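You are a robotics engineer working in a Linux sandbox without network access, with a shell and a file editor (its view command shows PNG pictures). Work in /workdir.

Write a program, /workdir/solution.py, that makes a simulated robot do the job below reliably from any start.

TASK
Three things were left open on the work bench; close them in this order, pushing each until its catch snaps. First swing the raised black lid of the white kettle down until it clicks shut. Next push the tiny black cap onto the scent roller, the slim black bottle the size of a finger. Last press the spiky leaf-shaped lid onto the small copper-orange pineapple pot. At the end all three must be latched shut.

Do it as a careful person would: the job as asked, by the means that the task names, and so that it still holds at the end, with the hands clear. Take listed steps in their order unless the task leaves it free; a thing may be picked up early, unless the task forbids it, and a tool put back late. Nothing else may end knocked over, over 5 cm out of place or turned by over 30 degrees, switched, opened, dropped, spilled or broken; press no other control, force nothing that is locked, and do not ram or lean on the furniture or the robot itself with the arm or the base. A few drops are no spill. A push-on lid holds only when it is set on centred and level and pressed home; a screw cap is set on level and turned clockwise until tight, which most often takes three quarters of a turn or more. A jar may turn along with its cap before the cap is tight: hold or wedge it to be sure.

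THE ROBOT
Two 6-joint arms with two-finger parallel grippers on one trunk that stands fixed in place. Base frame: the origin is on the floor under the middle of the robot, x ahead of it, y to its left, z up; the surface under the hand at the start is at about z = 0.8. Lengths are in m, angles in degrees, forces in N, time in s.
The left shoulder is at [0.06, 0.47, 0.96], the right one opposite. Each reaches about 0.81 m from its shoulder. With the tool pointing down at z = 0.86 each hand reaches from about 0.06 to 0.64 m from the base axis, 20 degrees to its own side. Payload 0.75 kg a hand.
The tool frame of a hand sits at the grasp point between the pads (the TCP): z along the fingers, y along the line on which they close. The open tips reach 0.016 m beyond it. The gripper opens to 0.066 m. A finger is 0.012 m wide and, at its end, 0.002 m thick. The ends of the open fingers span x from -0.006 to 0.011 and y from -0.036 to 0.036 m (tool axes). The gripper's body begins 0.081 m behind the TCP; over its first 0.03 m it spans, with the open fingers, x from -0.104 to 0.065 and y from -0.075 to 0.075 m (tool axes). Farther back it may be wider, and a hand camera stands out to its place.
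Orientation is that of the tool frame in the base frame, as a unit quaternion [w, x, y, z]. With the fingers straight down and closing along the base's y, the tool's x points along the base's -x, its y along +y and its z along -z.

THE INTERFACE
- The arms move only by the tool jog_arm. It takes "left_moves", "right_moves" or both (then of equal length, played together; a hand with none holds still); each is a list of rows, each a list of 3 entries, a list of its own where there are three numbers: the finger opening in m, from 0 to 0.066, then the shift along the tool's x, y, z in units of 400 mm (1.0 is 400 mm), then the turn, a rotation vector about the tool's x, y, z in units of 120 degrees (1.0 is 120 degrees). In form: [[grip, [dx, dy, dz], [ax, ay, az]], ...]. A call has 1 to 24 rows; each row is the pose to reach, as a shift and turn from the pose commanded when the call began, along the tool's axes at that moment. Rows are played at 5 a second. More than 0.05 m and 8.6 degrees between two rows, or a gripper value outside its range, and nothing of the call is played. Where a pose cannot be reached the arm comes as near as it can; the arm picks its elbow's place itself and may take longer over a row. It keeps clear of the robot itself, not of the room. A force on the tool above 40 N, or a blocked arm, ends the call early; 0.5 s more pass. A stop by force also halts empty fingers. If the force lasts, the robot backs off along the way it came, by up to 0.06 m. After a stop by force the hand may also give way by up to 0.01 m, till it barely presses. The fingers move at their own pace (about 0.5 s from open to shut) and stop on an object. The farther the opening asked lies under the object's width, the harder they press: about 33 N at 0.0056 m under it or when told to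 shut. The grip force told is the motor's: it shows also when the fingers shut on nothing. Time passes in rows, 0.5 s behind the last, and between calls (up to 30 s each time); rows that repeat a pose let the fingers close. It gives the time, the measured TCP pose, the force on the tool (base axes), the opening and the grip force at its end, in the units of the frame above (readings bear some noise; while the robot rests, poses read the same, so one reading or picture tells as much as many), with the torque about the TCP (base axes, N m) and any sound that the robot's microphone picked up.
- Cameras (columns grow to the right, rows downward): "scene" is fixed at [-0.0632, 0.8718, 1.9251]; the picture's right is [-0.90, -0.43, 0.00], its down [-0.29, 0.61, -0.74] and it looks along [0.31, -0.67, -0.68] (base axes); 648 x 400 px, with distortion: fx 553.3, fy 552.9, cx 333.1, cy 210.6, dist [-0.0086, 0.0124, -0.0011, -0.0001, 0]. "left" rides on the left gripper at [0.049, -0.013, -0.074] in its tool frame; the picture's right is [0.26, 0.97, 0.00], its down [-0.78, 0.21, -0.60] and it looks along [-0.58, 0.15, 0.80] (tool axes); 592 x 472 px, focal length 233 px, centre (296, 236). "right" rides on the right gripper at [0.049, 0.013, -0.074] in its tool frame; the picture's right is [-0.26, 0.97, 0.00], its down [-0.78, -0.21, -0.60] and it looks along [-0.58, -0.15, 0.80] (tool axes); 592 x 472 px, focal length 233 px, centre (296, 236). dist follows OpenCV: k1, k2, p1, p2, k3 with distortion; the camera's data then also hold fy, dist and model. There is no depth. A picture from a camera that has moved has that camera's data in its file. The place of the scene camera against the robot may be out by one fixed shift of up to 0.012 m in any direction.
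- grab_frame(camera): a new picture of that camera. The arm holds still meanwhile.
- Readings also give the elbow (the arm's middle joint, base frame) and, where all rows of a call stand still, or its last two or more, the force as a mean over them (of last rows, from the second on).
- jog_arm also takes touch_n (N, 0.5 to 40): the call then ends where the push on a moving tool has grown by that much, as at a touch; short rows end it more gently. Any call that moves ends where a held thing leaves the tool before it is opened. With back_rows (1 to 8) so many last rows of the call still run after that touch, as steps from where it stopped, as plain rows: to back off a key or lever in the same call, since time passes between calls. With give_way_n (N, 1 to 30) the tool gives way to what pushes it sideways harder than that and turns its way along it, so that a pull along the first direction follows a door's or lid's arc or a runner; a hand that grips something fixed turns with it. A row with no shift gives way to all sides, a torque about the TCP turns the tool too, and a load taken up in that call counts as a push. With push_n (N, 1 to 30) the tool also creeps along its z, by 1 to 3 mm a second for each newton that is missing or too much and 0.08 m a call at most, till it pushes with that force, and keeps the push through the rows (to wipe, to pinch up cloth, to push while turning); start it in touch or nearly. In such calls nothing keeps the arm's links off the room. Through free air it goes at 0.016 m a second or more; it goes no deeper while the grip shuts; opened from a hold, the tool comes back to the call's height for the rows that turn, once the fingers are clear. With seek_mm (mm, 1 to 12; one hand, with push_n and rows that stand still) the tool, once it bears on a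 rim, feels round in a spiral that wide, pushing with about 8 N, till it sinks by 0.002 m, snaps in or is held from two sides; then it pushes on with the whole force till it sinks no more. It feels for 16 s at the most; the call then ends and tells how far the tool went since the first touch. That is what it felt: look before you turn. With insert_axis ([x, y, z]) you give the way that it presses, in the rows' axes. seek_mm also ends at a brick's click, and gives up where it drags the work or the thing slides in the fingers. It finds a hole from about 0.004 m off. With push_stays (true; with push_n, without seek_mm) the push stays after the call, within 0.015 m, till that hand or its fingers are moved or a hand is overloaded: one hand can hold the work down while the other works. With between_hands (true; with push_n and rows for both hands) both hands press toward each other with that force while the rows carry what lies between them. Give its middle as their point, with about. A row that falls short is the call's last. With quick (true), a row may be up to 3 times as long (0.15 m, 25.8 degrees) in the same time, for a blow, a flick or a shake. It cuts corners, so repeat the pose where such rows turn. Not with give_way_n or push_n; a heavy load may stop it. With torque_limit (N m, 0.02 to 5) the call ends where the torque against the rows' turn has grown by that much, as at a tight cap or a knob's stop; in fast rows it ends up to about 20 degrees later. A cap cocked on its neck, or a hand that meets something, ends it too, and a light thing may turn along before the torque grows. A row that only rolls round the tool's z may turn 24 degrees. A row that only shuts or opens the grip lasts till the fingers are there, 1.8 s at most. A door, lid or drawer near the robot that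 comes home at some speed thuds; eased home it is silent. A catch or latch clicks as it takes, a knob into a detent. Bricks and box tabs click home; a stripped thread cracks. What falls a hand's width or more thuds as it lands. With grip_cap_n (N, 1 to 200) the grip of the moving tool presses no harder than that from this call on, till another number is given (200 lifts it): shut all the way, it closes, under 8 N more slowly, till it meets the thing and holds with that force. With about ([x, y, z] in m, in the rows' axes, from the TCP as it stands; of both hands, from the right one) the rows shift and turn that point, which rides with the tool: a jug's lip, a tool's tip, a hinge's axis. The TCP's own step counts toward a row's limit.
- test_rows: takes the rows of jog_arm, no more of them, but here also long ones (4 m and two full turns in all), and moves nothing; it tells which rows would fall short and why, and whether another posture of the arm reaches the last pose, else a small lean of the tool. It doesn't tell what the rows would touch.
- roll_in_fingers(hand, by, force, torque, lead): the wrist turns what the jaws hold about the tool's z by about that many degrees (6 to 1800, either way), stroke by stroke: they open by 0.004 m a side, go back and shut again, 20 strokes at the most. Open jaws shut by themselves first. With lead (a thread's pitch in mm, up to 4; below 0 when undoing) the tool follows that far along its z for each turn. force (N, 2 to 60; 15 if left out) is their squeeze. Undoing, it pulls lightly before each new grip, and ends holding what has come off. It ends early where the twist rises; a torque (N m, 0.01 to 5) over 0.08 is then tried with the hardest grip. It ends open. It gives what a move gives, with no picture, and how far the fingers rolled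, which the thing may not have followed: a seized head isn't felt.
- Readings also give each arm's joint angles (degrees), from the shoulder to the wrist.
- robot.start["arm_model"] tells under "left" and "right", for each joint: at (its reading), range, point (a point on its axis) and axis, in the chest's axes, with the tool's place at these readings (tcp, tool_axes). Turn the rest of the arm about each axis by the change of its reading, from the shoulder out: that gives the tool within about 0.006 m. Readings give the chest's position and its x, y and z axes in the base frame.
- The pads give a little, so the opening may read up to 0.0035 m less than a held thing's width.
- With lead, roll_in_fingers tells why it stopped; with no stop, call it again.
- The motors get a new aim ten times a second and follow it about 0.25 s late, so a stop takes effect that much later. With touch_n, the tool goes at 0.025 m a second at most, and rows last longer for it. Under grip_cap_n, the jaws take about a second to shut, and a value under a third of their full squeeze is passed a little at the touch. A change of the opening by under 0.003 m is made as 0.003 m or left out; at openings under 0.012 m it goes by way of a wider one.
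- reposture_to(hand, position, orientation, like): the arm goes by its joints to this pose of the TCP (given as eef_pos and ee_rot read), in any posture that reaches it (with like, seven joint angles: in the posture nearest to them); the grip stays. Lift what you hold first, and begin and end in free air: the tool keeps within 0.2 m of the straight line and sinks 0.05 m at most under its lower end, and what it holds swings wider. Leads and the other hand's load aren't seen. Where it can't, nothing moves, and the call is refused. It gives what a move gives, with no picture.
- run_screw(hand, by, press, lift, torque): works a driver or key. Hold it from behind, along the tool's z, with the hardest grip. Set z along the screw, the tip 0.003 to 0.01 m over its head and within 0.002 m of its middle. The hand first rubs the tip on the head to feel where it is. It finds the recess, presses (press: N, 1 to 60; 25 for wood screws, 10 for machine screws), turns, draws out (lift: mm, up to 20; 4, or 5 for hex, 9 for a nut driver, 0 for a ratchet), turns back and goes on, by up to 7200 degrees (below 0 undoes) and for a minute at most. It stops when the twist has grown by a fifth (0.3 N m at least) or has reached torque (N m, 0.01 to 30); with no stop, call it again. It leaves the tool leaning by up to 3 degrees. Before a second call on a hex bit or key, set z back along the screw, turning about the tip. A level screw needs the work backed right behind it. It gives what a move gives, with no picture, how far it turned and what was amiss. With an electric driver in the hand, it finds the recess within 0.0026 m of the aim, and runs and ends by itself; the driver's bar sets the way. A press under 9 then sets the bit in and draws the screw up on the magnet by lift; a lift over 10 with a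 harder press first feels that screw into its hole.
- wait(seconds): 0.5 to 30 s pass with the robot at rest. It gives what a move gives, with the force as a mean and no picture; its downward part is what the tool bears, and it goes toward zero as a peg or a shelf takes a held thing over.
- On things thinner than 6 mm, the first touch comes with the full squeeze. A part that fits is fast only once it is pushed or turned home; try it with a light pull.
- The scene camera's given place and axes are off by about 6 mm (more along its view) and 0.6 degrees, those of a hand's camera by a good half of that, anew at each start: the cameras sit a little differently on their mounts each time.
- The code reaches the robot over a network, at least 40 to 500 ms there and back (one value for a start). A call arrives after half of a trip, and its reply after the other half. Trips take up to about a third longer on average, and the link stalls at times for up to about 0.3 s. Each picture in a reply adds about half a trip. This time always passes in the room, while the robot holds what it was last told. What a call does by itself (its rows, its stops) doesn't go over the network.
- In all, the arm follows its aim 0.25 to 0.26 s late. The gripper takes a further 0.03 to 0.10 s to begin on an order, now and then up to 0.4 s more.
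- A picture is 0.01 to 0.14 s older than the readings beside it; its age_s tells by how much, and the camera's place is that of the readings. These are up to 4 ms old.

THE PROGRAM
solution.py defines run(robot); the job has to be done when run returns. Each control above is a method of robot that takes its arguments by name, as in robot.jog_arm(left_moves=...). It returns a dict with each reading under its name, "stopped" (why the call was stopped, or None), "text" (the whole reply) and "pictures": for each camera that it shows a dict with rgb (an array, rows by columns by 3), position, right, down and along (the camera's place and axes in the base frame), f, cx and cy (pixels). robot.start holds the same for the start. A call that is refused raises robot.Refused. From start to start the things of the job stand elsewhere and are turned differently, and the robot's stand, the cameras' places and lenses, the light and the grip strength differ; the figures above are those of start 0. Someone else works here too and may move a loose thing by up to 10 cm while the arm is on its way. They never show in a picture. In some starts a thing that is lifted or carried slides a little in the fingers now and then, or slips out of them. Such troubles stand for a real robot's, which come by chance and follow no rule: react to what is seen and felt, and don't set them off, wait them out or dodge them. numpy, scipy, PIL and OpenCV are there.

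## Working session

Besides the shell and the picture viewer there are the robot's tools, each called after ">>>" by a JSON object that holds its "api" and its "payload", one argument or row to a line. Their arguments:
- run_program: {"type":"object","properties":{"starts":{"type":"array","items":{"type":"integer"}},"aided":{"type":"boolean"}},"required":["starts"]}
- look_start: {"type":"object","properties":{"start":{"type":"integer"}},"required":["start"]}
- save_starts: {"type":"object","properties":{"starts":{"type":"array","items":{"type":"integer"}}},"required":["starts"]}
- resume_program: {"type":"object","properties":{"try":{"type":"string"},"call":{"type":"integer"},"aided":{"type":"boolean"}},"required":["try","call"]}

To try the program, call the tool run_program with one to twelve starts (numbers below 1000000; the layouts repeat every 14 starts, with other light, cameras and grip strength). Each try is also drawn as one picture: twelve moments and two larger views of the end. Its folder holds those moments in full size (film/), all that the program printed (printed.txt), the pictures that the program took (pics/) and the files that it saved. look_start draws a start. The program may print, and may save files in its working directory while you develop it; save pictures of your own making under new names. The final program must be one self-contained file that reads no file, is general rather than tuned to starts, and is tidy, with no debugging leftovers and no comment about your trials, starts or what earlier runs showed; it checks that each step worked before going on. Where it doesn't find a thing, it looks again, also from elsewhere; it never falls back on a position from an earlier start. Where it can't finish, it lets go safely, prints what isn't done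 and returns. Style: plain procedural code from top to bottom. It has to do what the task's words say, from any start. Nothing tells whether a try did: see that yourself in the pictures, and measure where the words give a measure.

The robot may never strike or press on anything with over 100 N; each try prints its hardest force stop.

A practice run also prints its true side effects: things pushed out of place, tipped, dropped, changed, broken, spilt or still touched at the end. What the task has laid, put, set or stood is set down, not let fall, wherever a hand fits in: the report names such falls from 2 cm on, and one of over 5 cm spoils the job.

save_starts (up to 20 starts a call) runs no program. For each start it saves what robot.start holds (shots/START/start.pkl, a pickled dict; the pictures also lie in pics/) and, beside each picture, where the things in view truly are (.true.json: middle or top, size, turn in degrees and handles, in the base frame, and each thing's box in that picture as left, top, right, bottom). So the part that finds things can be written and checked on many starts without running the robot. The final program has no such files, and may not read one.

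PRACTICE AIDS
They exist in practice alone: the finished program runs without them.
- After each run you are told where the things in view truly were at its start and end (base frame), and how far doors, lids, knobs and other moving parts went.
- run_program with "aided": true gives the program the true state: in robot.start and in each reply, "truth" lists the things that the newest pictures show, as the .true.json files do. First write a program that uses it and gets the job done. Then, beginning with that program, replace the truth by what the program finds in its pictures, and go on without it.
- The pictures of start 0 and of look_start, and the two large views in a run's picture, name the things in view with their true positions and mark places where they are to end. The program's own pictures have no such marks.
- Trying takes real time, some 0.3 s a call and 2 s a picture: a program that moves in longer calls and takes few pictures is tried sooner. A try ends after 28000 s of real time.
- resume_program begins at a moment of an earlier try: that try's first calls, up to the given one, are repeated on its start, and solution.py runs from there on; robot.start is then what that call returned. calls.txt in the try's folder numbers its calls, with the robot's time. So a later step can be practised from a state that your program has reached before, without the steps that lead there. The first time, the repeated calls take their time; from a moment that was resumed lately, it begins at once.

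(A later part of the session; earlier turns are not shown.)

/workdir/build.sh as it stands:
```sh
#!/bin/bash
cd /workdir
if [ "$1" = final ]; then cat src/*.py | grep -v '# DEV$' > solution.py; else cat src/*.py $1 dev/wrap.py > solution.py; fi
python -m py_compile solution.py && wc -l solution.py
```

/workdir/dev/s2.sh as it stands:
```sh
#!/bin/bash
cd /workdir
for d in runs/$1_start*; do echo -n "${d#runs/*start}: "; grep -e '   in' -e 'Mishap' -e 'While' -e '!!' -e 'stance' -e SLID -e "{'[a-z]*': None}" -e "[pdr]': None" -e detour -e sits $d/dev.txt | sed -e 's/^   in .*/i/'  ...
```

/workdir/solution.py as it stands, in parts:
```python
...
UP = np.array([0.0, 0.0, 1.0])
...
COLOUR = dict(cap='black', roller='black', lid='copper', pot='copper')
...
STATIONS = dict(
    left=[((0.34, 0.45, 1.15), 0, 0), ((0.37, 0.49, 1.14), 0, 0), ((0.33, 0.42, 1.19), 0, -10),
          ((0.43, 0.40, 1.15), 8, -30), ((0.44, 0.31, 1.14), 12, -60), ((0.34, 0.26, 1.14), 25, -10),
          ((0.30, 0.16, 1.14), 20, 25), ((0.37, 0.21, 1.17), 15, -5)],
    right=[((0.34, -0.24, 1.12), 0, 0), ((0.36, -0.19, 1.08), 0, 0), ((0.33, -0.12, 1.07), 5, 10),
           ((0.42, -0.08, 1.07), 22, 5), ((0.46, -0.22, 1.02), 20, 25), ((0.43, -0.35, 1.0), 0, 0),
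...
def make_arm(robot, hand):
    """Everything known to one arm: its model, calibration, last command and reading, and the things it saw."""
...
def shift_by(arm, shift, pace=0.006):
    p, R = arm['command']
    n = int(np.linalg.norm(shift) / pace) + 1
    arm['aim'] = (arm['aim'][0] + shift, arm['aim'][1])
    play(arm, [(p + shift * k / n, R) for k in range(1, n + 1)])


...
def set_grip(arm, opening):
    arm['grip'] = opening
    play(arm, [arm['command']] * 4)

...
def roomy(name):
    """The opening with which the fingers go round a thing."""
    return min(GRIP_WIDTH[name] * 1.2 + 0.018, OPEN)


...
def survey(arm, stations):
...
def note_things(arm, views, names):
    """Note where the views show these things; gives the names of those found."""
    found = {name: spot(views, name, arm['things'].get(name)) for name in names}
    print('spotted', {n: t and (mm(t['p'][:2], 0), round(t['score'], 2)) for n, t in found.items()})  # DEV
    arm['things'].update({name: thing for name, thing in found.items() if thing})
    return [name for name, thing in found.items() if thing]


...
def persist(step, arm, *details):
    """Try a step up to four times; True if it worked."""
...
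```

>>> {"api": "run_program", "payload": {
  "starts": [50014,50017,777001,777002,777003,777004,777005,777006,777007,777008,777009,777010]
}}

```text
start 50014: the program ran to its end; ended at 200 s after 151 calls; force stops 0; side effects: none; picture: runs/025_start50014/film.png
truly, at the start (base frame, m): kettle lid middle [0.397, 0.129, 1.056], turned to 81.9 degrees (shut 0.0, open 82.0); scent roller middle [0.404, -0.094, 0.824], turned -80.0 degrees; pineapple pot middle [0.54, -0.266, 0.833], turned -36.0 degrees; roller cap middle [0.4, -0.17, 0.81], turned 0.0 degrees; pineapple lid middle [0.47, -0.39, 0.823], turned 0.0 degrees; kettle switch middle [0.395, 0.227, 0.822], turned to -0.0 degrees (shut 0.0, open 14.0)
truly, at the end (base frame, m): kettle lid middle [0.447, 0.129, 0.999], turned to -0.0 degrees (shut 0.0, open 82.0); scent roller middle [0.403, -0.094, 0.824], turned -79.0 degrees; pineapple pot middle [0.539, -0.266, 0.833], turned -36.0 degrees; roller cap middle [0.403, -0.094, 0.853], turned 1.0 degrees; pineapple lid middle [0.539, -0.266, 0.883], turned 11.0 degrees; kettle switch middle [0.395, 0.227, 0.822], turned to 0.0 degrees (shut 0.0, open 14.0); add key middle [0.531, -0.505, 0.859], slid to -0.0 (shut 0.0, open 0.002); kettle middle [0.419, 0.13, 0.898], turned -180.0 degrees; start key middle [0.531, -0.545, 0.859], slid to -0.0 (shut 0.0, open 0.002)
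truly, parts that move: kettle lid turns from 0 (shut) to 82 (open) degrees: 81.9 at the start, -0 to 81.9 on the way, -0 at the end; kettle switch turns from 0 (shut) to 14 (open) degrees: -0 at the start, -0 to -0 on the way, 0 at the end; add key slides from 0 (shut) to 2 (open) mm: -0 at the start, -0 to -0 on the way, -0 at the end; start key slides from 0 (shut) to 2 (open) mm: -0 at the start, -0 to -0 on the way, -0 at the end; clear key slides from 0 (shut) to 2 (open) mm: -0 at the start, -0 to -0 on the way, -0 at the end; mat spray trigger turns from 0 (shut) to 20 (open) degrees: -0 at the start, -0 to -0 on the way, -0 at the end
All three are latched shut.

start 50017: the program ran to its end; ended at 206 s after 159 calls; force stops 0; side effects: none; picture: runs/025_start50017/film.png
truly, at the start (base frame, m): kettle lid middle [0.397, 0.129, 1.056], turned to 81.9 degrees (shut 0.0, open 82.0); scent roller middle [0.48, 0.018, 0.824], turned 26.0 degrees; pineapple pot middle [0.547, -0.218, 0.833], turned 26.0 degrees; roller cap middle [0.4, -0.17, 0.81], turned 0.0 degrees; kettle middle [0.419, 0.13, 0.898], turned -180.0 degrees; kettle switch middle [0.395, 0.227, 0.822], turned to -0.0 degrees (shut 0.0, open 14.0)
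truly, at the end (base frame, m): kettle lid middle [0.447, 0.129, 0.999], turned to -0.0 degrees (shut 0.0, open 82.0); scent roller middle [0.479, 0.018, 0.824], turned 26.0 degrees; pineapple pot middle [0.546, -0.218, 0.833], turned 26.0 degrees; pineapple lid middle [0.546, -0.218, 0.883], turned 16.0 degrees; roller cap middle [0.479, 0.018, 0.853], turned 19.0 degrees; kettle switch middle [0.395, 0.227, 0.822], turned to 0.0 degrees (shut 0.0, open 14.0); add key middle [0.531, -0.505, 0.859], slid to -0.0 (shut 0.0, open 0.002); kettle middle [0.419, 0.13, 0.898], turned -180.0 degrees
truly, parts that move: kettle lid turns from 0 (shut) to 82 (open) degrees: 81.9 at the start, -0 to 81.9 on the way, -0 at the end; kettle switch turns from 0 (shut) to 14 (open) degrees: -0 at the start, -0 to -0 on the way, 0 at the end; add key slides from 0 (shut) to 2 (open) mm: -0 at the start, -0 to -0 on the way, -0 at the end; start key slides from 0 (shut) to 2 (open) mm: -0 at the start, -0 to -0 on the way, -0 at the end; clear key slides from 0 (shut) to 2 (open) mm: -0 at the start, -0 to -0 on the way, -0 at the end; mat spray trigger turns from 0 (shut) to 20 (open) degrees: -0 at the start, -0 to -0 on the way, -0 at the end
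All three are latched shut.

start 777001: the program ran to its end; ended at 203 s after 134 calls; force stops 0; side effects: none; picture: runs/025_start777001/film.png
truly, at the start (base frame, m): kettle lid middle [0.397, 0.129, 1.056], turned to 81.9 degrees (shut 0.0, open 82.0); scent roller middle [0.431, -0.202, 0.824], turned 56.0 degrees; pineapple pot middle [0.595, -0.339, 0.833], turned -110.0 degrees; roller cap middle [0.4, -0.17, 0.81], turned 0.0 degrees; kettle switch middle [0.395, 0.227, 0.822], turned to -0.0 degrees (shut 0.0, open 14.0); pineapple lid middle [0.47, -0.39, 0.823], turned 0.0 degrees
truly, at the end (base frame, m): kettle lid middle [0.447, 0.129, 0.999], turned to -0.0 degrees (shut 0.0, open 82.0); scent roller middle [0.43, -0.201, 0.824], turned 56.0 degrees; pineapple pot middle [0.667, -0.328, 0.833], turned -111.0 degrees; roller cap middle [0.43, -0.201, 0.853], turned 44.0 degrees; pineapple lid middle [0.667, -0.328, 0.883], turned 2.0 degrees; kettle switch middle [0.395, 0.227, 0.822], turned to 0.0 degrees (shut 0.0, open 14.0); add key middle [0.531, -0.505, 0.859], slid to -0.0 (shut 0.0, open 0.002); kettle middle [0.419, 0.13, 0.898], turned -180.0 degrees; start key middle [0.531, -0.545, 0.859], slid to -0.0 (shut 0.0, open 0.002)
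truly, parts that move: kettle lid turns from 0 (shut) to 82 (open) degrees: 81.9 at the start, -0 to 81.9 on the way, -0 at the end; kettle switch turns from 0 (shut) to 14 (open) degrees: -0 at the start, -0 to -0 on the way, 0 at the end; add key slides from 0 (shut) to 2 (open) mm: -0 at the start, -0 to -0 on the way, -0 at the end; start key slides from 0 (shut) to 2 (open) mm: -0 at the start, -0 to -0 on the way, -0 at the end; middle bench drawer slides from 0 (shut) to 360 (open) mm: 0 at the start, 0 to 0 on the way, 0 at the end; mat spray trigger turns from 0 (shut) to 20 (open) degrees: -0 at the start, -0 to -0 on the way, -0 at the end; clear key slides from 0 (shut) to 2 (open) mm: -0 at the start, -0 to -0 on the way, -0 at the end
All three are latched shut.

start 777002: the program ran to its end; ended at 180 s after 138 calls; force stops 0; side effects: none; picture: runs/025_start777002/film.png
truly, at the start (base frame, m): kettle lid middle [0.397, 0.129, 1.056], turned to 81.9 degrees (shut 0.0, open 82.0); scent roller middle [0.341, -0.113, 0.824], turned 92.0 degrees; pineapple pot middle [0.564, -0.354, 0.833], turned 173.0 degrees; roller cap middle [0.4, -0.17, 0.81], turned 0.0 degrees; pineapple lid middle [0.47, -0.39, 0.823], turned 0.0 degrees; kettle switch middle [0.395, 0.227, 0.822], turned to -0.0 degrees (shut 0.0, open 14.0)
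truly, at the end (base frame, m): kettle lid middle [0.447, 0.129, 0.999], turned to -0.0 degrees (shut 0.0, open 82.0); scent roller middle [0.34, -0.113, 0.824], turned 92.0 degrees; pineapple pot middle [0.564, -0.354, 0.833], turned 173.0 degrees; roller cap middle [0.34, -0.113, 0.853], turned 10.0 degrees; pineapple lid middle [0.564, -0.354, 0.883], turned 1.0 degrees; kettle switch middle [0.395, 0.227, 0.822], turned to 0.0 degrees (shut 0.0, open 14.0); add key middle [0.531, -0.505, 0.859], slid to -0.0 (shut 0.0, open 0.002); kettle middle [0.419, 0.13, 0.898], turned 180.0 degrees; start key middle [0.531, -0.545, 0.859], slid to -0.0 (shut 0.0, open 0.002)
truly, parts that move: kettle lid turns from 0 (shut) to 82 (open) degrees: 81.9 at the start, -0 to 81.9 on the way, -0 at the end; kettle switch turns from 0 (shut) to 14 (open) degrees: -0 at the start, -0 to -0 on the way, 0 at the end; add key slides from 0 (shut) to 2 (open) mm: -0 at the start, -0 to -0 on the way, -0 at the end; start key slides from 0 (shut) to 2 (open) mm: -0 at the start, -0 to -0 on the way, -0 at the end; middle bench drawer slides from 0 (shut) to 360 (open) mm: 0 at the start, 0 to 0 on the way, 0 at the end; mat spray trigger turns from 0 (shut) to 20 (open) degrees: -0 at the start, -0 to -0 on the way, -0 at the end; clear key slides from 0 (shut) to 2 (open) mm: -0 at the start, -0 to -0 on the way, -0 at the end
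All three are latched shut.

start 777003: the program ran to its end; ended at 180 s after 135 calls; force stops 0; side effects: none; picture: runs/025_start777003/film.png
truly, at the start (base frame, m): kettle lid middle [0.397, 0.129, 1.056], turned to 81.9 degrees (shut 0.0, open 82.0); scent roller middle [0.457, -0.239, 0.824], turned 79.0 degrees; pineapple pot middle [0.565, -0.34, 0.833], turned 0.0 degrees; kettle switch middle [0.395, 0.227, 0.822], turned to -0.0 degrees (shut 0.0, open 14.0); pineapple lid middle [0.47, -0.39, 0.823], turned 0.0 degrees; roller cap middle [0.4, -0.17, 0.81], turned 0.0 degrees
truly, at the end (base frame, m): kettle lid middle [0.447, 0.129, 0.999], turned to -0.0 degrees (shut 0.0, open 82.0); scent roller middle [0.456, -0.238, 0.824], turned 79.0 degrees; pineapple pot middle [0.564, -0.339, 0.833], turned 0.0 degrees; roller cap middle [0.456, -0.238, 0.853], turned -12.0 degrees; pineapple lid middle [0.564, -0.339, 0.883], turned 3.0 degrees; kettle switch middle [0.395, 0.227, 0.822], turned to 0.0 degrees (shut 0.0, open 14.0); add key middle [0.531, -0.505, 0.859], slid to -0.0 (shut 0.0, open 0.002); kettle middle [0.419, 0.13, 0.898], turned -180.0 degrees; start key middle [0.531, -0.545, 0.859], slid to -0.0 (shut 0.0, open 0.002)
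truly, parts that move: kettle lid turns from 0 (shut) to 82 (open) degrees: 81.9 at the start, -0 to 81.9 on the way, -0 at the end; kettle switch turns from 0 (shut) to 14 (open) degrees: -0 at the start, -0 to -0 on the way, 0 at the end; add key slides from 0 (shut) to 2 (open) mm: -0 at the start, -0 to -0 on the way, -0 at the end; start key slides from 0 (shut) to 2 (open) mm: -0 at the start, -0 to -0 on the way, -0 at the end; middle bench drawer slides from 0 (shut) to 360 (open) mm: 0 at the start, 0 to 0 on the way, 0 at the end; mat spray trigger turns from 0 (shut) to 20 (open) degrees: -0 at the start, -0 to -0 on the way, -0 at the end; clear key slides from 0 (shut) to 2 (open) mm: -0 at the start, -0 to -0 on the way, -0 at the end
All three are latched shut.

start 777004: the program ran to its end; ended at 226 s after 138 calls; force stops 0; side effects: none; picture: runs/025_start777004/film.png
truly, at the start (base frame, m): kettle lid middle [0.397, 0.129, 1.056], turned to 81.9 degrees (shut 0.0, open 82.0); scent roller middle [0.378, -0.141, 0.824], turned 139.0 degrees; pineapple pot middle [0.548, -0.314, 0.833], turned 55.0 degrees; roller cap middle [0.4, -0.17, 0.81], turned 0.0 degrees; kettle switch middle [0.395, 0.227, 0.822], turned to -0.0 degrees (shut 0.0, open 14.0); pineapple lid middle [0.47, -0.39, 0.823], turned 0.0 degrees
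truly, at the end (base frame, m): kettle lid middle [0.447, 0.129, 0.999], turned to -0.0 degrees (shut 0.0, open 82.0); scent roller middle [0.378, -0.141, 0.824], turned 139.0 degrees; pineapple pot middle [0.547, -0.313, 0.833], turned 55.0 degrees; roller cap middle [0.378, -0.141, 0.853], turned -65.0 degrees; pineapple lid middle [0.547, -0.313, 0.883], turned 6.0 degrees; kettle switch middle [0.395, 0.227, 0.822], turned to 0.0 degrees (shut 0.0, open 14.0); add key middle [0.531, -0.505, 0.859], slid to -0.0 (shut 0.0, open 0.002); kettle middle [0.419, 0.13, 0.898], turned -180.0 degrees; start key middle [0.531, -0.545, 0.859], slid to -0.0 (shut 0.0, open 0.002)
truly, parts that move: kettle lid turns from 0 (shut) to 82 (open) degrees: 81.9 at the start, -0 to 81.9 on the way, -0 at the end; kettle switch turns from 0 (shut) to 14 (open) degrees: -0 at the start, -0 to -0 on the way, 0 at the end; add key slides from 0 (shut) to 2 (open) mm: -0 at the start, -0 to -0 on the way, -0 at the end; start key slides from 0 (shut) to 2 (open) mm: -0 at the start, -0 to -0 on the way, -0 at the end; middle bench drawer slides from 0 (shut) to 360 (open) mm: 0 at the start, 0 to 0 on the way, 0 at the end; mat spray trigger turns from 0 (shut) to 20 (open) degrees: -0 at the start, -0 to -0 on the way, -0 at the end; clear key slides from 0 (shut) to 2 (open) mm: -0 at the start, -0 to -0 on the way, -0 at the end
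All three are latched shut.

start 777005: the program ran to its end; ended at 206 s after 159 calls; force stops 0; side effects: none; picture: runs/025_start777005/film.png
truly, at the start (base frame, m): kettle lid middle [0.397, 0.129, 1.056], turned to 81.9 degrees (shut 0.0, open 82.0); scent roller middle [0.346, -0.065, 0.824], turned -116.0 degrees; pineapple pot middle [0.544, -0.363, 0.833], turned 29.0 degrees; roller cap middle [0.4, -0.17, 0.81], turned 0.0 degrees; kettle switch middle [0.395, 0.227, 0.822], turned to -0.0 degrees (shut 0.0, open 14.0); pineapple lid middle [0.47, -0.39, 0.823], turned 0.0 degrees
truly, at the end (base frame, m): kettle lid middle [0.447, 0.129, 0.999], turned to -0.0 degrees (shut 0.0, open 82.0); scent roller middle [0.347, -0.065, 0.824], turned -116.0 degrees; pineapple pot middle [0.544, -0.363, 0.833], turned 29.0 degrees; roller cap middle [0.347, -0.065, 0.853], turned 12.0 degrees; pineapple lid middle [0.544, -0.363, 0.883], turned 1.0 degrees; kettle switch middle [0.395, 0.227, 0.822], turned to 0.0 degrees (shut 0.0, open 14.0); add key middle [0.531, -0.505, 0.859], slid to -0.0 (shut 0.0, open 0.002); start key middle [0.531, -0.545, 0.859], slid to -0.0 (shut 0.0, open 0.002); kettle middle [0.419, 0.13, 0.898], turned -180.0 degrees
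truly, parts that move: kettle lid turns from 0 (shut) to 82 (open) degrees: 81.9 at the start, -0 to 81.9 on the way, -0 at the end; kettle switch turns from 0 (shut) to 14 (open) degrees: -0 at the start, -0 to -0 on the way, 0 at the end; add key slides from 0 (shut) to 2 (open) mm: -0 at the start, -0 to -0 on the way, -0 at the end; start key slides from 0 (shut) to 2 (open) mm: -0 at the start, -0 to -0 on the way, -0 at the end; middle bench drawer slides from 0 (shut) to 360 (open) mm: 0 at the start, 0 to 0 on the way, 0 at the end; mat spray trigger turns from 0 (shut) to 20 (open) degrees: -0 at the start, -0 to -0 on the way, -0 at the end; clear key slides from 0 (shut) to 2 (open) mm: -0 at the start, -0 to -0 on the way, -0 at the end
All three are latched shut.

start 777006: the program ran to its end; ended at 210 s after 163 calls; force stops 0; side effects: none; picture: runs/025_start777006/film.png
truly, at the start (base frame, m): kettle lid middle [0.397, 0.129, 1.056], turned to 81.9 degrees (shut 0.0, open 82.0); scent roller middle [0.404, -0.094, 0.824], turned -80.0 degrees; pineapple pot middle [0.54, -0.266, 0.833], turned -36.0 degrees; roller cap middle [0.4, -0.17, 0.81], turned 0.0 degrees; kettle switch middle [0.395, 0.227, 0.822], turned to -0.0 degrees (shut 0.0, open 14.0); pineapple lid middle [0.47, -0.39, 0.823], turned 0.0 degrees
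truly, at the end (base frame, m): kettle lid middle [0.447, 0.129, 0.999], turned to -0.0 degrees (shut 0.0, open 82.0); scent roller middle [0.403, -0.093, 0.824], turned -78.0 degrees; pineapple pot middle [0.539, -0.265, 0.833], turned -35.0 degrees; roller cap middle [0.403, -0.093, 0.853], turned 3.0 degrees; pineapple lid middle [0.539, -0.265, 0.883], turned 12.0 degrees; kettle switch middle [0.395, 0.227, 0.822], turned to 0.0 degrees (shut 0.0, open 14.0); add key middle [0.531, -0.505, 0.859], slid to -0.0 (shut 0.0, open 0.002); kettle middle [0.419, 0.13, 0.898], turned -180.0 degrees; start key middle [0.531, -0.545, 0.859], slid to -0.0 (shut 0.0, open 0.002)
truly, parts that move: kettle lid turns from 0 (shut) to 82 (open) degrees: 81.9 at the start, -0 to 81.9 on the way, -0 at the end; kettle switch turns from 0 (shut) to 14 (open) degrees: -0 at the start, -0 to -0 on the way, 0 at the end; add key slides from 0 (shut) to 2 (open) mm: -0 at the start, -0 to -0 on the way, -0 at the end; start key slides from 0 (shut) to 2 (open) mm: -0 at the start, -0 to -0 on the way, -0 at the end; mat spray trigger turns from 0 (shut) to 20 (open) degrees: -0 at the start, -0 to -0 on the way, -0 at the end; clear key slides from 0 (shut) to 2 (open) mm: -0 at the start, -0 to -0 on the way, -0 at the end
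All three are latched shut.

start 777007: the program ran to its end; ended at 168 s after 142 calls; force stops 0; side effects: none; picture: runs/025_start777007/film.png
truly, at the start (base frame, m): kettle lid middle [0.397, 0.079, 1.056], turned to 81.9 degrees (shut 0.0, open 82.0); scent roller middle [0.447, -0.278, 0.824], turned -179.0 degrees; pineapple pot middle [0.513, -0.29, 0.833], turned -40.0 degrees; roller cap middle [0.4, -0.22, 0.81], turned 0.0 degrees; pineapple lid middle [0.47, -0.44, 0.823], turned 0.0 degrees
truly, at the end (base frame, m): kettle lid middle [0.447, 0.079, 0.999], turned to -0.0 degrees (shut 0.0, open 82.0); scent roller middle [0.446, -0.278, 0.824], turned -179.0 degrees; pineapple pot middle [0.513, -0.29, 0.833], turned -40.0 degrees; roller cap middle [0.446, -0.278, 0.853], turned -10.0 degrees; pineapple lid middle [0.513, -0.29, 0.883], turned 17.0 degrees; kettle middle [0.419, 0.08, 0.898], turned -180.0 degrees; kettle switch middle [0.395, 0.177, 0.822], turned to 0.0 degrees (shut 0.0, open 14.0); add key middle [0.531, -0.555, 0.859], slid to -0.0 (shut 0.0, open 0.002)
truly, parts that move: kettle lid turns from 0 (shut) to 82 (open) degrees: 81.9 at the start, -0 to 81.9 on the way, -0 at the end; kettle switch turns from 0 (shut) to 14 (open) degrees: -0 at the start, -0 to -0 on the way, 0 at the end; middle bench drawer slides from 0 (shut) to 360 (open) mm: 0 at the start, 0 to 0 on the way, 0 at the end; add key slides from 0 (shut) to 2 (open) mm: -0 at the start, -0 to -0 on the way, -0 at the end; start key slides from 0 (shut) to 2 (open) mm: -0 at the start, -0 to -0 on the way, -0 at the end; mat spray trigger turns from 0 (shut) to 20 (open) degrees: -0 at the start, -0 to -0 on the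 way, -0 at the end; clear key slides from 0 (shut) to 2 (open) mm: -0 at the start, -0 to -0 on the way, -0 at the end
All three are latched shut.

start 777008: the program ran to its end; ended at 189 s after 137 calls; force stops 0; side effects: none; picture: runs/025_start777008/film.png
truly, at the start (base frame, m): kettle lid middle [0.397, 0.079, 1.056], turned to 81.9 degrees (shut 0.0, open 82.0); scent roller middle [0.482, -0.183, 0.824], turned -174.0 degrees; pineapple pot middle [0.506, -0.337, 0.833], turned 94.0 degrees; roller cap middle [0.4, -0.22, 0.81], turned 0.0 degrees; pineapple lid middle [0.47, -0.44, 0.823], turned 0.0 degrees
truly, at the end (base frame, m): kettle lid middle [0.447, 0.079, 0.999], turned to -0.0 degrees (shut 0.0, open 82.0); scent roller middle [0.482, -0.183, 0.824], turned -174.0 degrees; pineapple pot middle [0.505, -0.337, 0.833], turned 95.0 degrees; pineapple lid middle [0.505, -0.337, 0.883], turned 12.0 degrees; roller cap middle [0.482, -0.183, 0.853], turned -3.0 degrees; kettle middle [0.419, 0.08, 0.898], turned -180.0 degrees; kettle switch middle [0.395, 0.177, 0.822], turned to 0.0 degrees (shut 0.0, open 14.0)
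truly, parts that move: kettle lid turns from 0 (shut) to 82 (open) degrees: 81.9 at the start, -0 to 81.9 on the way, -0 at the end; kettle switch turns from 0 (shut) to 14 (open) degrees: -0 at the start, -0 to -0 on the way, 0 at the end; add key slides from 0 (shut) to 2 (open) mm: -0 at the start, -0 to -0 on the way, -0 at the end; start key slides from 0 (shut) to 2 (open) mm: -0 at the start, -0 to -0 on the way, -0 at the end; clear key slides from 0 (shut) to 2 (open) mm: -0 at the start, -0 to -0 on the way, -0 at the end; mat spray trigger turns from 0 (shut) to 20 (open) degrees: -0 at the start, -0 to -0 on the way, -0 at the end
All three are latched shut.

start 777009: the program ran to its end; ended at 213 s after 149 calls; force stops 0; side effects: none; picture: runs/025_start777009/film.png
truly, at the start (base frame, m): kettle lid middle [0.397, 0.129, 1.056], turned to 81.9 degrees (shut 0.0, open 82.0); scent roller middle [0.48, 0.018, 0.824], turned 26.0 degrees; pineapple pot middle [0.547, -0.218, 0.833], turned 26.0 degrees; roller cap middle [0.4, -0.17, 0.81], turned 0.0 degrees; kettle middle [0.419, 0.13, 0.898], turned -180.0 degrees; kettle switch middle [0.395, 0.227, 0.822], turned to -0.0 degrees (shut 0.0, open 14.0)
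truly, at the end (base frame, m): kettle lid middle [0.447, 0.129, 0.999], turned to -0.0 degrees (shut 0.0, open 82.0); scent roller middle [0.479, 0.018, 0.824], turned 27.0 degrees; pineapple pot middle [0.601, -0.231, 0.833], turned 29.0 degrees; pineapple lid middle [0.601, -0.231, 0.883], turned 12.0 degrees; roller cap middle [0.479, 0.018, 0.853], turned 7.0 degrees; kettle switch middle [0.395, 0.227, 0.822], turned to 0.0 degrees (shut 0.0, open 14.0); add key middle [0.531, -0.505, 0.859], slid to -0.0 (shut 0.0, open 0.002); kettle middle [0.419, 0.13, 0.898], turned -180.0 degrees
truly, parts that move: kettle lid turns from 0 (shut) to 82 (open) degrees: 81.9 at the start, -0 to 81.9 on the way, -0 at the end; kettle switch turns from 0 (shut) to 14 (open) degrees: -0 at the start, -0 to -0 on the way, 0 at the end; add key slides from 0 (shut) to 2 (open) mm: -0 at the start, -0 to -0 on the way, -0 at the end; start key slides from 0 (shut) to 2 (open) mm: -0 at the start, -0 to -0 on the way, -0 at the end; mat spray trigger turns from 0 (shut) to 20 (open) degrees: -0 at the start, -0 to -0 on the way, -0 at the end; clear key slides from 0 (shut) to 2 (open) mm: -0 at the start, -0 to -0 on the way, -0 at the end
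All three are latched shut.

start 777010: the program ran to its end; ended at 198 s after 141 calls; force stops 0; side effects: none; picture: runs/025_start777010/film.png
truly, at the start (base frame, m): kettle lid middle [0.397, 0.129, 1.056], turned to 81.9 degrees (shut 0.0, open 82.0); scent roller middle [0.415, -0.143, 0.824], turned -92.0 degrees; pineapple pot middle [0.596, -0.206, 0.833], turned 1.0 degrees; roller cap middle [0.4, -0.17, 0.81], turned 0.0 degrees; pineapple lid middle [0.47, -0.39, 0.823], turned 0.0 degrees; kettle switch middle [0.395, 0.227, 0.822], turned to -0.0 degrees (shut 0.0, open 14.0)
truly, at the end (base frame, m): kettle lid middle [0.447, 0.129, 0.999], turned to -0.0 degrees (shut 0.0, open 82.0); scent roller middle [0.414, -0.144, 0.824], turned -92.0 degrees; pineapple pot middle [0.596, -0.206, 0.833], turned 1.0 degrees; roller cap middle [0.414, -0.144, 0.853], turned -9.0 degrees; pineapple lid middle [0.596, -0.206, 0.883], turned 15.0 degrees; kettle switch middle [0.394, 0.227, 0.822], turned to 0.0 degrees (shut 0.0, open 14.0); add key middle [0.531, -0.505, 0.859], slid to -0.0 (shut 0.0, open 0.002); kettle middle [0.419, 0.13, 0.898], turned -180.0 degrees; start key middle [0.531, -0.545, 0.859], slid to -0.0 (shut 0.0, open 0.002)
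truly, parts that move: kettle lid turns from 0 (shut) to 82 (open) degrees: 81.9 at the start, -0 to 81.9 on the way, -0 at the end; kettle switch turns from 0 (shut) to 14 (open) degrees: -0 at the start, -0 to -0 on the way, 0 at the end; add key slides from 0 (shut) to 2 (open) mm: -0 at the start, -0 to -0 on the way, -0 at the end; start key slides from 0 (shut) to 2 (open) mm: -0 at the start, -0 to -0 on the way, -0 at the end; mat spray trigger turns from 0 (shut) to 20 (open) degrees: -0 at the start, -0 to -0 on the way, -0 at the end; clear key slides from 0 (shut) to 2 (open) mm: -0 at the start, -0 to -0 on the way, -0 at the end
All three are latched shut.
```

```bash
cd /workdir; dev/s2.sh 025
```

```text
50014: click c0.0 ii i snap s0.74 SLID[-3. -0.5 0.4] c0.0 ii ii i c0.0 ii ii snap s0.91 
50017: click c1.6 ii ii s0.8 snap s0.8 c0.0 ii i snap s0.89 
777001: click c0.1 ii ii snap s0.72 c0.9 ii i snap s0.87 
777002: click c0.0 ii i snap s0.74 c0.0 ii i snap s0.92 
777003: click c0.0 ii ii snap s0.74 c0.0 ii ii snap s0.92 
777004: click c0.1 ii ii snap s0.72 c0.0 ii i snap s0.9 
777005: click c0.0 ii i s0.73 snap s0.73 c0.0 ii i snap s0.9 
777006: click c0.0 ii i s0.73 snap s0.74 c0.0 ii ii snap s0.92 
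777007: click c0.0 ii i snap s0.72 c0.0 ii ii snap s0.87 
777008: click c0.0 ii ii snap s0.74 c0.0 ii i snap s0.91 
777009: click c2.6 ii snap s0.79 c0.0 c0.8 ii i snap s0.93 
777010: click c0.0 ii i snap s0.76 c0.2 ii ii snap s0.87 
```

```bash
cd /workdir; rm -rf keep/src25; cp -r src keep/src25; cat > dev/e14.py <<'E'
FIRED = set()
_pick = pick
def pick(arm, name, R):
    _pick(arm, name, R)
    if name not in FIRED:
        FIRED.add(name)
        shift_by(arm, UP * (0.022 if name == 'cap' else 0.05))
        set_grip(arm, roomy(name)); shift_by(arm, UP * 0.05); set_grip(arm, 0.0)
def run(robot):
    arm = make_arm(robot, 'right')
    note_things(arm, survey(arm, STATIONS['right'][:2] + STATIONS['right'][4:]), COLOUR)
    print(persist(put_on, arm, 'cap', 'roller'), persist(put_on, arm, 'lid', 'pot'))
E
./build.sh dev/e14.py; cp solution.py /tmp/sol26.py
```

```text
1270 solution.py
```

>>> {"api": "run_program", "payload": {
  "starts": [201,202,210,211],
  "aided": true
}}

```text
start 201: the program ran to its end; ended at 377 s after 239 calls; force stops 0; side effects: none; picture: runs/026_start201/film.png
truly, at the start (base frame, m): kettle lid middle [0.397, 0.129, 1.056], turned to 81.9 degrees (shut 0.0, open 82.0); scent roller middle [0.346, -0.065, 0.824], turned -116.0 degrees; pineapple pot middle [0.544, -0.363, 0.833], turned 29.0 degrees; roller cap middle [0.4, -0.17, 0.81], turned 0.0 degrees; kettle switch middle [0.395, 0.227, 0.822], turned to -0.0 degrees (shut 0.0, open 14.0); pineapple lid middle [0.47, -0.39, 0.823], turned 0.0 degrees
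truly, at the end (base frame, m): kettle lid middle [0.397, 0.129, 1.056], turned to 81.9 degrees (shut 0.0, open 82.0); scent roller middle [0.344, -0.065, 0.824], turned -116.0 degrees; pineapple pot middle [0.544, -0.363, 0.833], turned 29.0 degrees; pineapple lid middle [0.418, -0.417, 0.817], turned -40.0 degrees; add key middle [0.531, -0.505, 0.859], slid to -0.0 (shut 0.0, open 0.002); start key middle [0.531, -0.545, 0.859], slid to -0.0 (shut 0.0, open 0.002); hold timer middle [0.525, -0.545, 0.829], turned -90.0 degrees; roller cap middle [0.344, -0.065, 0.853], turned 12.0 degrees; clear key middle [0.531, -0.585, 0.859], slid to -0.0 (shut 0.0, open 0.002); mat spray trigger middle [0.71, -0.519, 0.98], turned to -0.0 degrees (shut 0.0, open 20.0); sponge middle [0.625, -0.525, 0.816]; mat spray middle [0.74, -0.515, 0.912], turned 8.0 degrees; strap ring middle [0.497, -0.645, 0.802], turned 0.0 degrees; middle bench drawer middle [0.45, -0.15, 0.668], slid to 0.0 (shut 0.0, open 0.36); kettle switch middle [0.395, 0.227, 0.822], turned to -0.0 degrees (shut 0.0, open 14.0)
truly, parts that move: kettle lid turns from 0 (shut) to 82 (open) degrees: 81.9 at the start, 81.9 to 81.9 on the way, 81.9 at the end; kettle switch turns from 0 (shut) to 14 (open) degrees: -0 at the start, -0 to -0 on the way, -0 at the end; add key slides from 0 (shut) to 2 (open) mm: -0 at the start, -0 to -0 on the way, -0 at the end; middle bench drawer slides from 0 (shut) to 360 (open) mm: 0 at the start, 0 to 0 on the way, 0 at the end; start key slides from 0 (shut) to 2 (open) mm: -0 at the start, -0 to -0 on the way, -0 at the end; mat spray trigger turns from 0 (shut) to 20 (open) degrees: -0 at the start, -0 to -0 on the way, -0 at the end; clear key slides from 0 (shut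) to 2 (open) mm: -0 at the start, -0 to -0 on the way, -0 at the end
True False

start 202: the program ran to its end; ended at 447 s after 350 calls; force stops 0; side effects: none; picture: runs/026_start202/film.png
truly, at the start (base frame, m): kettle lid middle [0.397, 0.129, 1.056], turned to 81.9 degrees (shut 0.0, open 82.0); scent roller middle [0.404, -0.094, 0.824], turned -80.0 degrees; pineapple pot middle [0.54, -0.266, 0.833], turned -36.0 degrees; roller cap middle [0.4, -0.17, 0.81], turned 0.0 degrees; kettle switch middle [0.395, 0.227, 0.822], turned to -0.0 degrees (shut 0.0, open 14.0); pineapple lid middle [0.47, -0.39, 0.823], turned 0.0 degrees
truly, at the end (base frame, m): kettle lid middle [0.397, 0.129, 1.056], turned to 81.9 degrees (shut 0.0, open 82.0); scent roller middle [0.403, -0.094, 0.824], turned -80.0 degrees; pineapple pot middle [0.54, -0.266, 0.833], turned -36.0 degrees; pineapple lid middle [0.418, -0.417, 0.817], turned -41.0 degrees; add key middle [0.531, -0.505, 0.859], slid to -0.0 (shut 0.0, open 0.002); start key middle [0.531, -0.545, 0.859], slid to -0.0 (shut 0.0, open 0.002); hold timer middle [0.525, -0.545, 0.829], turned -90.0 degrees; clear key middle [0.531, -0.585, 0.859], slid to -0.0 (shut 0.0, open 0.002); sponge middle [0.625, -0.525, 0.816]; strap ring middle [0.497, -0.645, 0.802], turned 0.0 degrees; mat spray trigger middle [0.71, -0.519, 0.98], turned to -0.0 degrees (shut 0.0, open 20.0); roller cap middle [0.403, -0.094, 0.853], turned 3.0 degrees; mat spray middle [0.74, -0.515, 0.912], turned 8.0 degrees; stretch strap middle [0.681, -0.699, 0.819], its own corners [[0.518, -0.665, 0.802], [0.711, -0.72, 0.801], [0.711, -0.72, 0.841], [0.518, -0.625, 0.802]], 21% lying open; kettle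 switch middle [0.395, 0.227, 0.822], turned to -0.0 degrees (shut 0.0, open 14.0)
truly, parts that move: kettle lid turns from 0 (shut) to 82 (open) degrees: 81.9 at the start, 81.9 to 81.9 on the way, 81.9 at the end; kettle switch turns from 0 (shut) to 14 (open) degrees: -0 at the start, -0 to -0 on the way, -0 at the end; add key slides from 0 (shut) to 2 (open) mm: -0 at the start, -0 to -0 on the way, -0 at the end; start key slides from 0 (shut) to 2 (open) mm: -0 at the start, -0 to -0 on the way, -0 at the end; clear key slides from 0 (shut) to 2 (open) mm: -0 at the start, -0 to -0 on the way, -0 at the end; mat spray trigger turns from 0 (shut) to 20 (open) degrees: -0 at the start, -0 to -0 on the way, -0 at the end
True False

start 210: the program ran to its end; ended at 519 s after 347 calls; force stops 0; side effects: oil roller/cap tipped; picture: runs/026_start210/film.png
truly, at the start (base frame, m): kettle lid middle [0.397, 0.129, 1.056], turned to 81.9 degrees (shut 0.0, open 82.0); scent roller middle [0.463, -0.134, 0.824], turned -42.0 degrees; pineapple pot middle [0.556, -0.197, 0.833], turned 177.0 degrees; roller cap middle [0.4, -0.17, 0.81], turned 0.0 degrees; pineapple lid middle [0.47, -0.39, 0.823], turned 0.0 degrees; kettle switch middle [0.395, 0.227, 0.822], turned to -0.0 degrees (shut 0.0, open 14.0)
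truly, at the end (base frame, m): kettle lid middle [0.397, 0.129, 1.056], turned to 81.9 degrees (shut 0.0, open 82.0); scent roller middle [0.463, -0.134, 0.824], turned -42.0 degrees; pineapple pot middle [0.556, -0.197, 0.833], turned 177.0 degrees; add key middle [0.531, -0.505, 0.859], slid to -0.0 (shut 0.0, open 0.002); pineapple lid middle [0.521, -0.398, 0.817], turned 21.0 degrees; start key middle [0.531, -0.545, 0.859], slid to -0.0 (shut 0.0, open 0.002); hold timer middle [0.525, -0.545, 0.829], turned -90.0 degrees; clear key middle [0.531, -0.585, 0.859], slid to -0.0 (shut 0.0, open 0.002); mat spray trigger middle [0.71, -0.519, 0.98], turned to -0.0 degrees (shut 0.0, open 20.0); sponge middle [0.625, -0.525, 0.816]; mat spray middle [0.74, -0.515, 0.912], turned 8.0 degrees; roller cap middle [0.385, -0.182, 0.807], turned -52.0 degrees; stretch strap middle [0.681, -0.699, 0.819], its own corners [[0.518, -0.665, 0.802], [0.711, -0.72, 0.801], [0.711, -0.72, 0.841], [0.518, -0.625, 0.802]], 21% lying open; foam roller middle [0.88, -0.56, 0.965], turned 0.0 degrees; kettle switch middle [0.395, 0.227, 0.822], turned to -0.0 degrees (shut 0.0, open 14.0)
truly, parts that move: kettle lid turns from 0 (shut) to 82 (open) degrees: 81.9 at the start, 81.9 to 81.9 on the way, 81.9 at the end; kettle switch turns from 0 (shut) to 14 (open) degrees: -0 at the start, -0 to -0 on the way, -0 at the end; add key slides from 0 (shut) to 2 (open) mm: -0 at the start, -0 to -0 on the way, -0 at the end; start key slides from 0 (shut) to 2 (open) mm: -0 at the start, -0 to -0 on the way, -0 at the end; mat spray trigger turns from 0 (shut) to 20 (open) degrees: -0 at the start, -0 to -0 on the way, -0 at the end; clear key slides from 0 (shut) to 2 (open) mm: -0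 at the start, -0 to -0 on the way, -0 at the end
False False

start 211: the program ran to its end; ended at 460 s after 348 calls; force stops 0; side effects: none; picture: runs/026_start211/film.png
truly, at the start (base frame, m): kettle lid middle [0.397, 0.129, 1.056], turned to 81.9 degrees (shut 0.0, open 82.0); scent roller middle [0.431, -0.202, 0.824], turned 56.0 degrees; pineapple pot middle [0.595, -0.339, 0.833], turned -110.0 degrees; roller cap middle [0.4, -0.17, 0.81], turned 0.0 degrees; kettle switch middle [0.395, 0.227, 0.822], turned to -0.0 degrees (shut 0.0, open 14.0); pineapple lid middle [0.47, -0.39, 0.823], turned 0.0 degrees
truly, at the end (base frame, m): kettle lid middle [0.397, 0.129, 1.056], turned to 81.9 degrees (shut 0.0, open 82.0); scent roller middle [0.431, -0.202, 0.824], turned 56.0 degrees; pineapple pot middle [0.595, -0.339, 0.833], turned -110.0 degrees; pineapple lid middle [0.416, -0.403, 0.817], turned -35.0 degrees; start key middle [0.531, -0.545, 0.859], slid to -0.0 (shut 0.0, open 0.002); roller cap middle [0.431, -0.202, 0.853], turned 24.0 degrees; hold timer middle [0.525, -0.545, 0.829], turned -90.0 degrees; clear key middle [0.531, -0.585, 0.859], slid to -0.0 (shut 0.0, open 0.002); sponge middle [0.625, -0.525, 0.816]; strap ring middle [0.497, -0.645, 0.802], turned 0.0 degrees; mat spray trigger middle [0.71, -0.519, 0.98], turned to -0.0 degrees (shut 0.0, open 20.0); mat spray middle [0.74, -0.515, 0.912], turned 8.0 degrees; kettle switch middle [0.395, 0.227, 0.822], turned to -0.0 degrees (shut 0.0, open 14.0); stretch strap middle [0.681, -0.699, 0.819], its own corners [[0.518, -0.665, 0.802], [0.711, -0.72, 0.801], [0.711, -0.72, 0.841], [0.518, -0.625, 0.802]], 21% lying open
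truly, parts that move: kettle lid turns from 0 (shut) to 82 (open) degrees: 81.9 at the start, 81.9 to 81.9 on the way, 81.9 at the end; kettle switch turns from 0 (shut) to 14 (open) degrees: -0 at the start, -0 to -0 on the way, -0 at the end; add key slides from 0 (shut) to 2 (open) mm: -0 at the start, -0 to -0 on the way, -0 at the end; start key slides from 0 (shut) to 2 (open) mm: -0 at the start, -0 to -0 on the way, -0 at the end; mat spray trigger turns from 0 (shut) to 20 (open) degrees: -0 at the start, -0 to -0 on the way, -0 at the end; clear key slides from 0 (shut) to 2 (open) mm: -0 at the start, -0 to -0 on the way, -0 at the end
True False
```

```bash
cd /workdir; ./build.sh final; for d in runs/026_*; do echo "== $d"; grep -e Mishap -e While -e '!!' $d/dev.txt | sed -e "s/.*'heard': '\(.*\)'}/\1/" | tr '\n' ';'; grep 'T .*pineapple lid' $d/dev.txt | tail -1; grep 'T .*roller cap' $d/dev.txt | tail -1; done
```

```text
1212 solution.py
== runs/026_start201
Mishap: the cap is not in the fingers;snap;Mishap: the lid is not in the fingers;Mishap: the lid is not seen on the bench;Mishap: the lid is not seen on the bench;Mishap: the lid is not seen on the bench;      T 109 pineapple lid [0.418, -0.417, 0.817] 78
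      T 82 roller cap [0.344, -0.065, 0.853] 0
== runs/026_start202
Mishap: the cap is not in the fingers;snap;Mishap: the lid is not in the fingers;Mishap: the lid cannot be made out from close by;Mishap: the lid cannot be made out from close by;Mishap: the lid cannot be made out from close by;      T 108 pineapple lid [0.418, -0.417, 0.817] 78
      T 81 roller cap [0.403, -0.094, 0.853] 0
== runs/026_start210
Mishap: the cap is not in the fingers;Mishap: the cap cannot be made out from close by;Mishap: the cap cannot be made out from close by;Mishap: the cap cannot be made out from close by;Mishap: the lid is not in the fingers;Mishap: the lid cannot be made out from close by;Mishap: the lid cannot be made out from close by;Mishap: the lid cannot be made out from close by;      T 183 pineapple lid [0.521, -0.398, 0.817] 78
      T 33 roller cap [0.385, -0.182, 0.807] 90
== runs/026_start211
Mishap: the cap is not in the fingers;snap;Mishap: the lid is not in the fingers;Mishap: the lid cannot be made out from close by;Mishap: the lid cannot be made out from close by;Mishap: the lid cannot be made out from close by;      T 106 pineapple lid [0.416, -0.403, 0.817] 78
      T 79 roller cap [0.431, -0.202, 0.853] 0
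```

```bash
cd /workdir && ls && wc -l src/* && cat build.sh && cat src/00_head*
```

```text
__pycache__
build.sh
dev
keep
pics
runs
shots
solution.py
src
start0
truth.py
v
   74 src/00_head.py
  211 src/10_arm.py
  213 src/20_grain.py
  114 src/30_fit.py
  138 src/40_find.py
   80 src/50_plan.py
  100 src/60_look.py
   66 src/70_kettle.py
  182 src/80_tops.py
   49 src/90_main.py
 1227 total
#!/bin/bash
cd /workdir
if [ "$1" = final ]; then cat src/*.py | grep -v '# DEV$' > solution.py; else cat src/*.py $1 dev/wrap.py > solution.py; fi
python -m py_compile solution.py && wc -l solution.py
"""Close the kettle, cap the scent roller and press the lid onto the pineapple pot.

The arm readings are some degrees off, so each arm first calibrates itself on the grain of the bench.
The things are then located by fitting their shapes to the hand cameras' pictures.
Lengths are in m, joint angles in degrees, rotation vectors in radians.
"""
import cv2
import numpy as np
from scipy.optimize import minimize, nnls
from scipy.spatial.transform import Rotation

BENCH = 0.8
UP = np.array([0.0, 0.0, 1.0])
OPEN = 0.066
ASTRIDE = 0.006
LEANS = (10, 14, 18, 22, 26, 30, 35, 40)
JOINTS = [0, 1, 3, 4, 5, 6]
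SAG = np.array([0.0, 1.9, 0.7, 0.0, 0.0, 0.0])
STIFFNESS = np.array([40.0, 140.0, 180.0, 50.0, 40.0, 10.0])

# Five joint zeros, three bends under gravity, and the shift and turn of the camera on its mount.
ERROR_SPREAD = np.r_[np.radians([1, 1, 4, 4, 4, 0.5, 0.5, 1]), [0.003] * 3, np.radians([0.3] * 3)]

# The hand in tool axes: a finger's sections (z, x from, x to, thickness) and the body's boxes (x from, x to,
# half width, z from, z to), the spot of the pads that grips, and the edge of the fingertips that presses.
FINGER = [(0.017, -0.006, 0.011, 0.004), (-0.014, -0.011, 0.019, 0.011), (-0.044, -0.016, 0.027, 0.018),
          (-0.053, -0.018, 0.034, 0.04), (-0.066, -0.018, 0.034, 0.04)]
HAND = [(-0.024, 0.024, 0.075, -0.112, -0.08), (-0.036, 0.036, 0.04, -0.2, -0.08),
        (-0.11, -0.04, 0.024, -0.155, -0.1), (0.04, 0.065, 0.025, -0.095, -0.068)]
PADS = np.array([0.001, 0.0, 0.009])
TIPS = np.array([0.009, 0.0, 0.016])
ENDS = np.array([0.003, 0.0, 0.016])

# Radius against height above the foot.
PROFILE = dict(cap=[(0.0065, 0.0), (0.0065, 0.0207)],
               roller=[(0.00665, 0.0), (0.00665, 0.0416)],
               lid=[(0.0085, 0.0), (0.0135, 0.007), (0.0215, 0.0458)],
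               pot=[(0.0178, 0.004), (0.0222, 0.012), (0.0236, 0.022), (0.0236, 0.032), (0.0218, 0.044),
                    (0.0186, 0.054), (0.0144, 0.061), (0.012, 0.0658)],
               kettle=[(0.078, 0.0145), (0.074, 0.055), (0.0695, 0.1), (0.063, 0.145), (0.0565, 0.193)])
COLOUR = dict(cap='black', roller='black', lid='copper', pot='copper')
HEIGHT = dict(cap=0.0207, roller=0.048, lid=0.0458, pot=0.066)
GRIP_HEIGHT = dict(cap=0.0155, lid=0.036)
GRIP_WIDTH = dict(cap=0.013, lid=0.04)
SEAT_DEPTH = 0.006

# How far a part may shift and turn (along the heading, across it, upright): as the fingers shut on it,
# while they hold it fast, and when it slides in them.
GRIPPING = [0.0005, 0.002, 0.00002, 0.02, 0.003, 0.3]
RESTING = [0.0003, 0.0001, 0.002, 0.003, 0.015, 0.02]
SLIDING = [0.002, 0.001, 0.004, 0.05, 0.15, 0.1]

# The kettle from its foot, with x toward the spout: hinge, handle, and upright posts (x, y, radius, height)
# that enclose it.
HINGE = np.array([-0.062, 0.0, 0.199])
HANDLE = np.array([(-0.06, 0, 0.178), (-0.1, 0, 0.178), (-0.12, 0, 0.165), (-0.127, 0, 0.14),
                   (-0.124, 0, 0.08), (-0.115, 0, 0.055), (-0.095, 0, 0.044), (-0.08, 0, 0.044)])
KETTLE_POSTS = [(0, 0, 0.08, 0.05), (0, 0, 0.074, 0.1), (0, 0, 0.069, 0.15), (0, 0, 0.063, 0.205),
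                (0.013, 0, 0.013, 0.226), (-0.095, 0, 0.018, 0.19), (-0.122, 0, 0.016, 0.18),
                (0.06, 0, 0.018, 0.2), (-0.055, 0.097, 0.022, 0.03)]

# Where each hand looks over its part of the bench: tool position, lean, and heading against the arm's own.
STATIONS = dict(
    left=[((0.34, 0.45, 1.15), 0, 0), ((0.37, 0.49, 1.14), 0, 0), ((0.33, 0.42, 1.19), 0, -10),
          ((0.43, 0.40, 1.15), 8, -30), ((0.44, 0.31, 1.14), 12, -60), ((0.34, 0.26, 1.14), 25, -10),
          ((0.30, 0.16, 1.14), 20, 25), ((0.37, 0.21, 1.17), 15, -5)],
    right=[((0.34, -0.24, 1.12), 0, 0), ((0.36, -0.19, 1.08), 0, 0), ((0.33, -0.12, 1.07), 5, 10),
           ((0.42, -0.08, 1.07), 22, 5), ((0.46, -0.22, 1.02), 20, 25), ((0.43, -0.35, 1.0), 0, 0),
           ((0.44, -0.31, 0.99), 22, -20)])
MORE_STATIONS = dict(
    left=[((0.40, 0.42, 1.16), 20, 30), ((0.36, 0.36, 1.17), 10, 0), ((0.42, 0.28, 1.16), 20, -20),
          ((0.32, 0.12, 1.15), 25, 10), ((0.36, 0.14, 1.15), 25, 45)],
    right=[((0.40, -0.46, 1.07), 5, 0), ((0.50, -0.34, 1.06), 25, 10), ((0.52, -0.18, 1.06), 28, 0),
           ((0.46, -0.04, 1.07), 28, -10), ((0.34, -0.02, 1.07), 12, 0), ((0.38, -0.16, 1.07), 5, -20)])
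```

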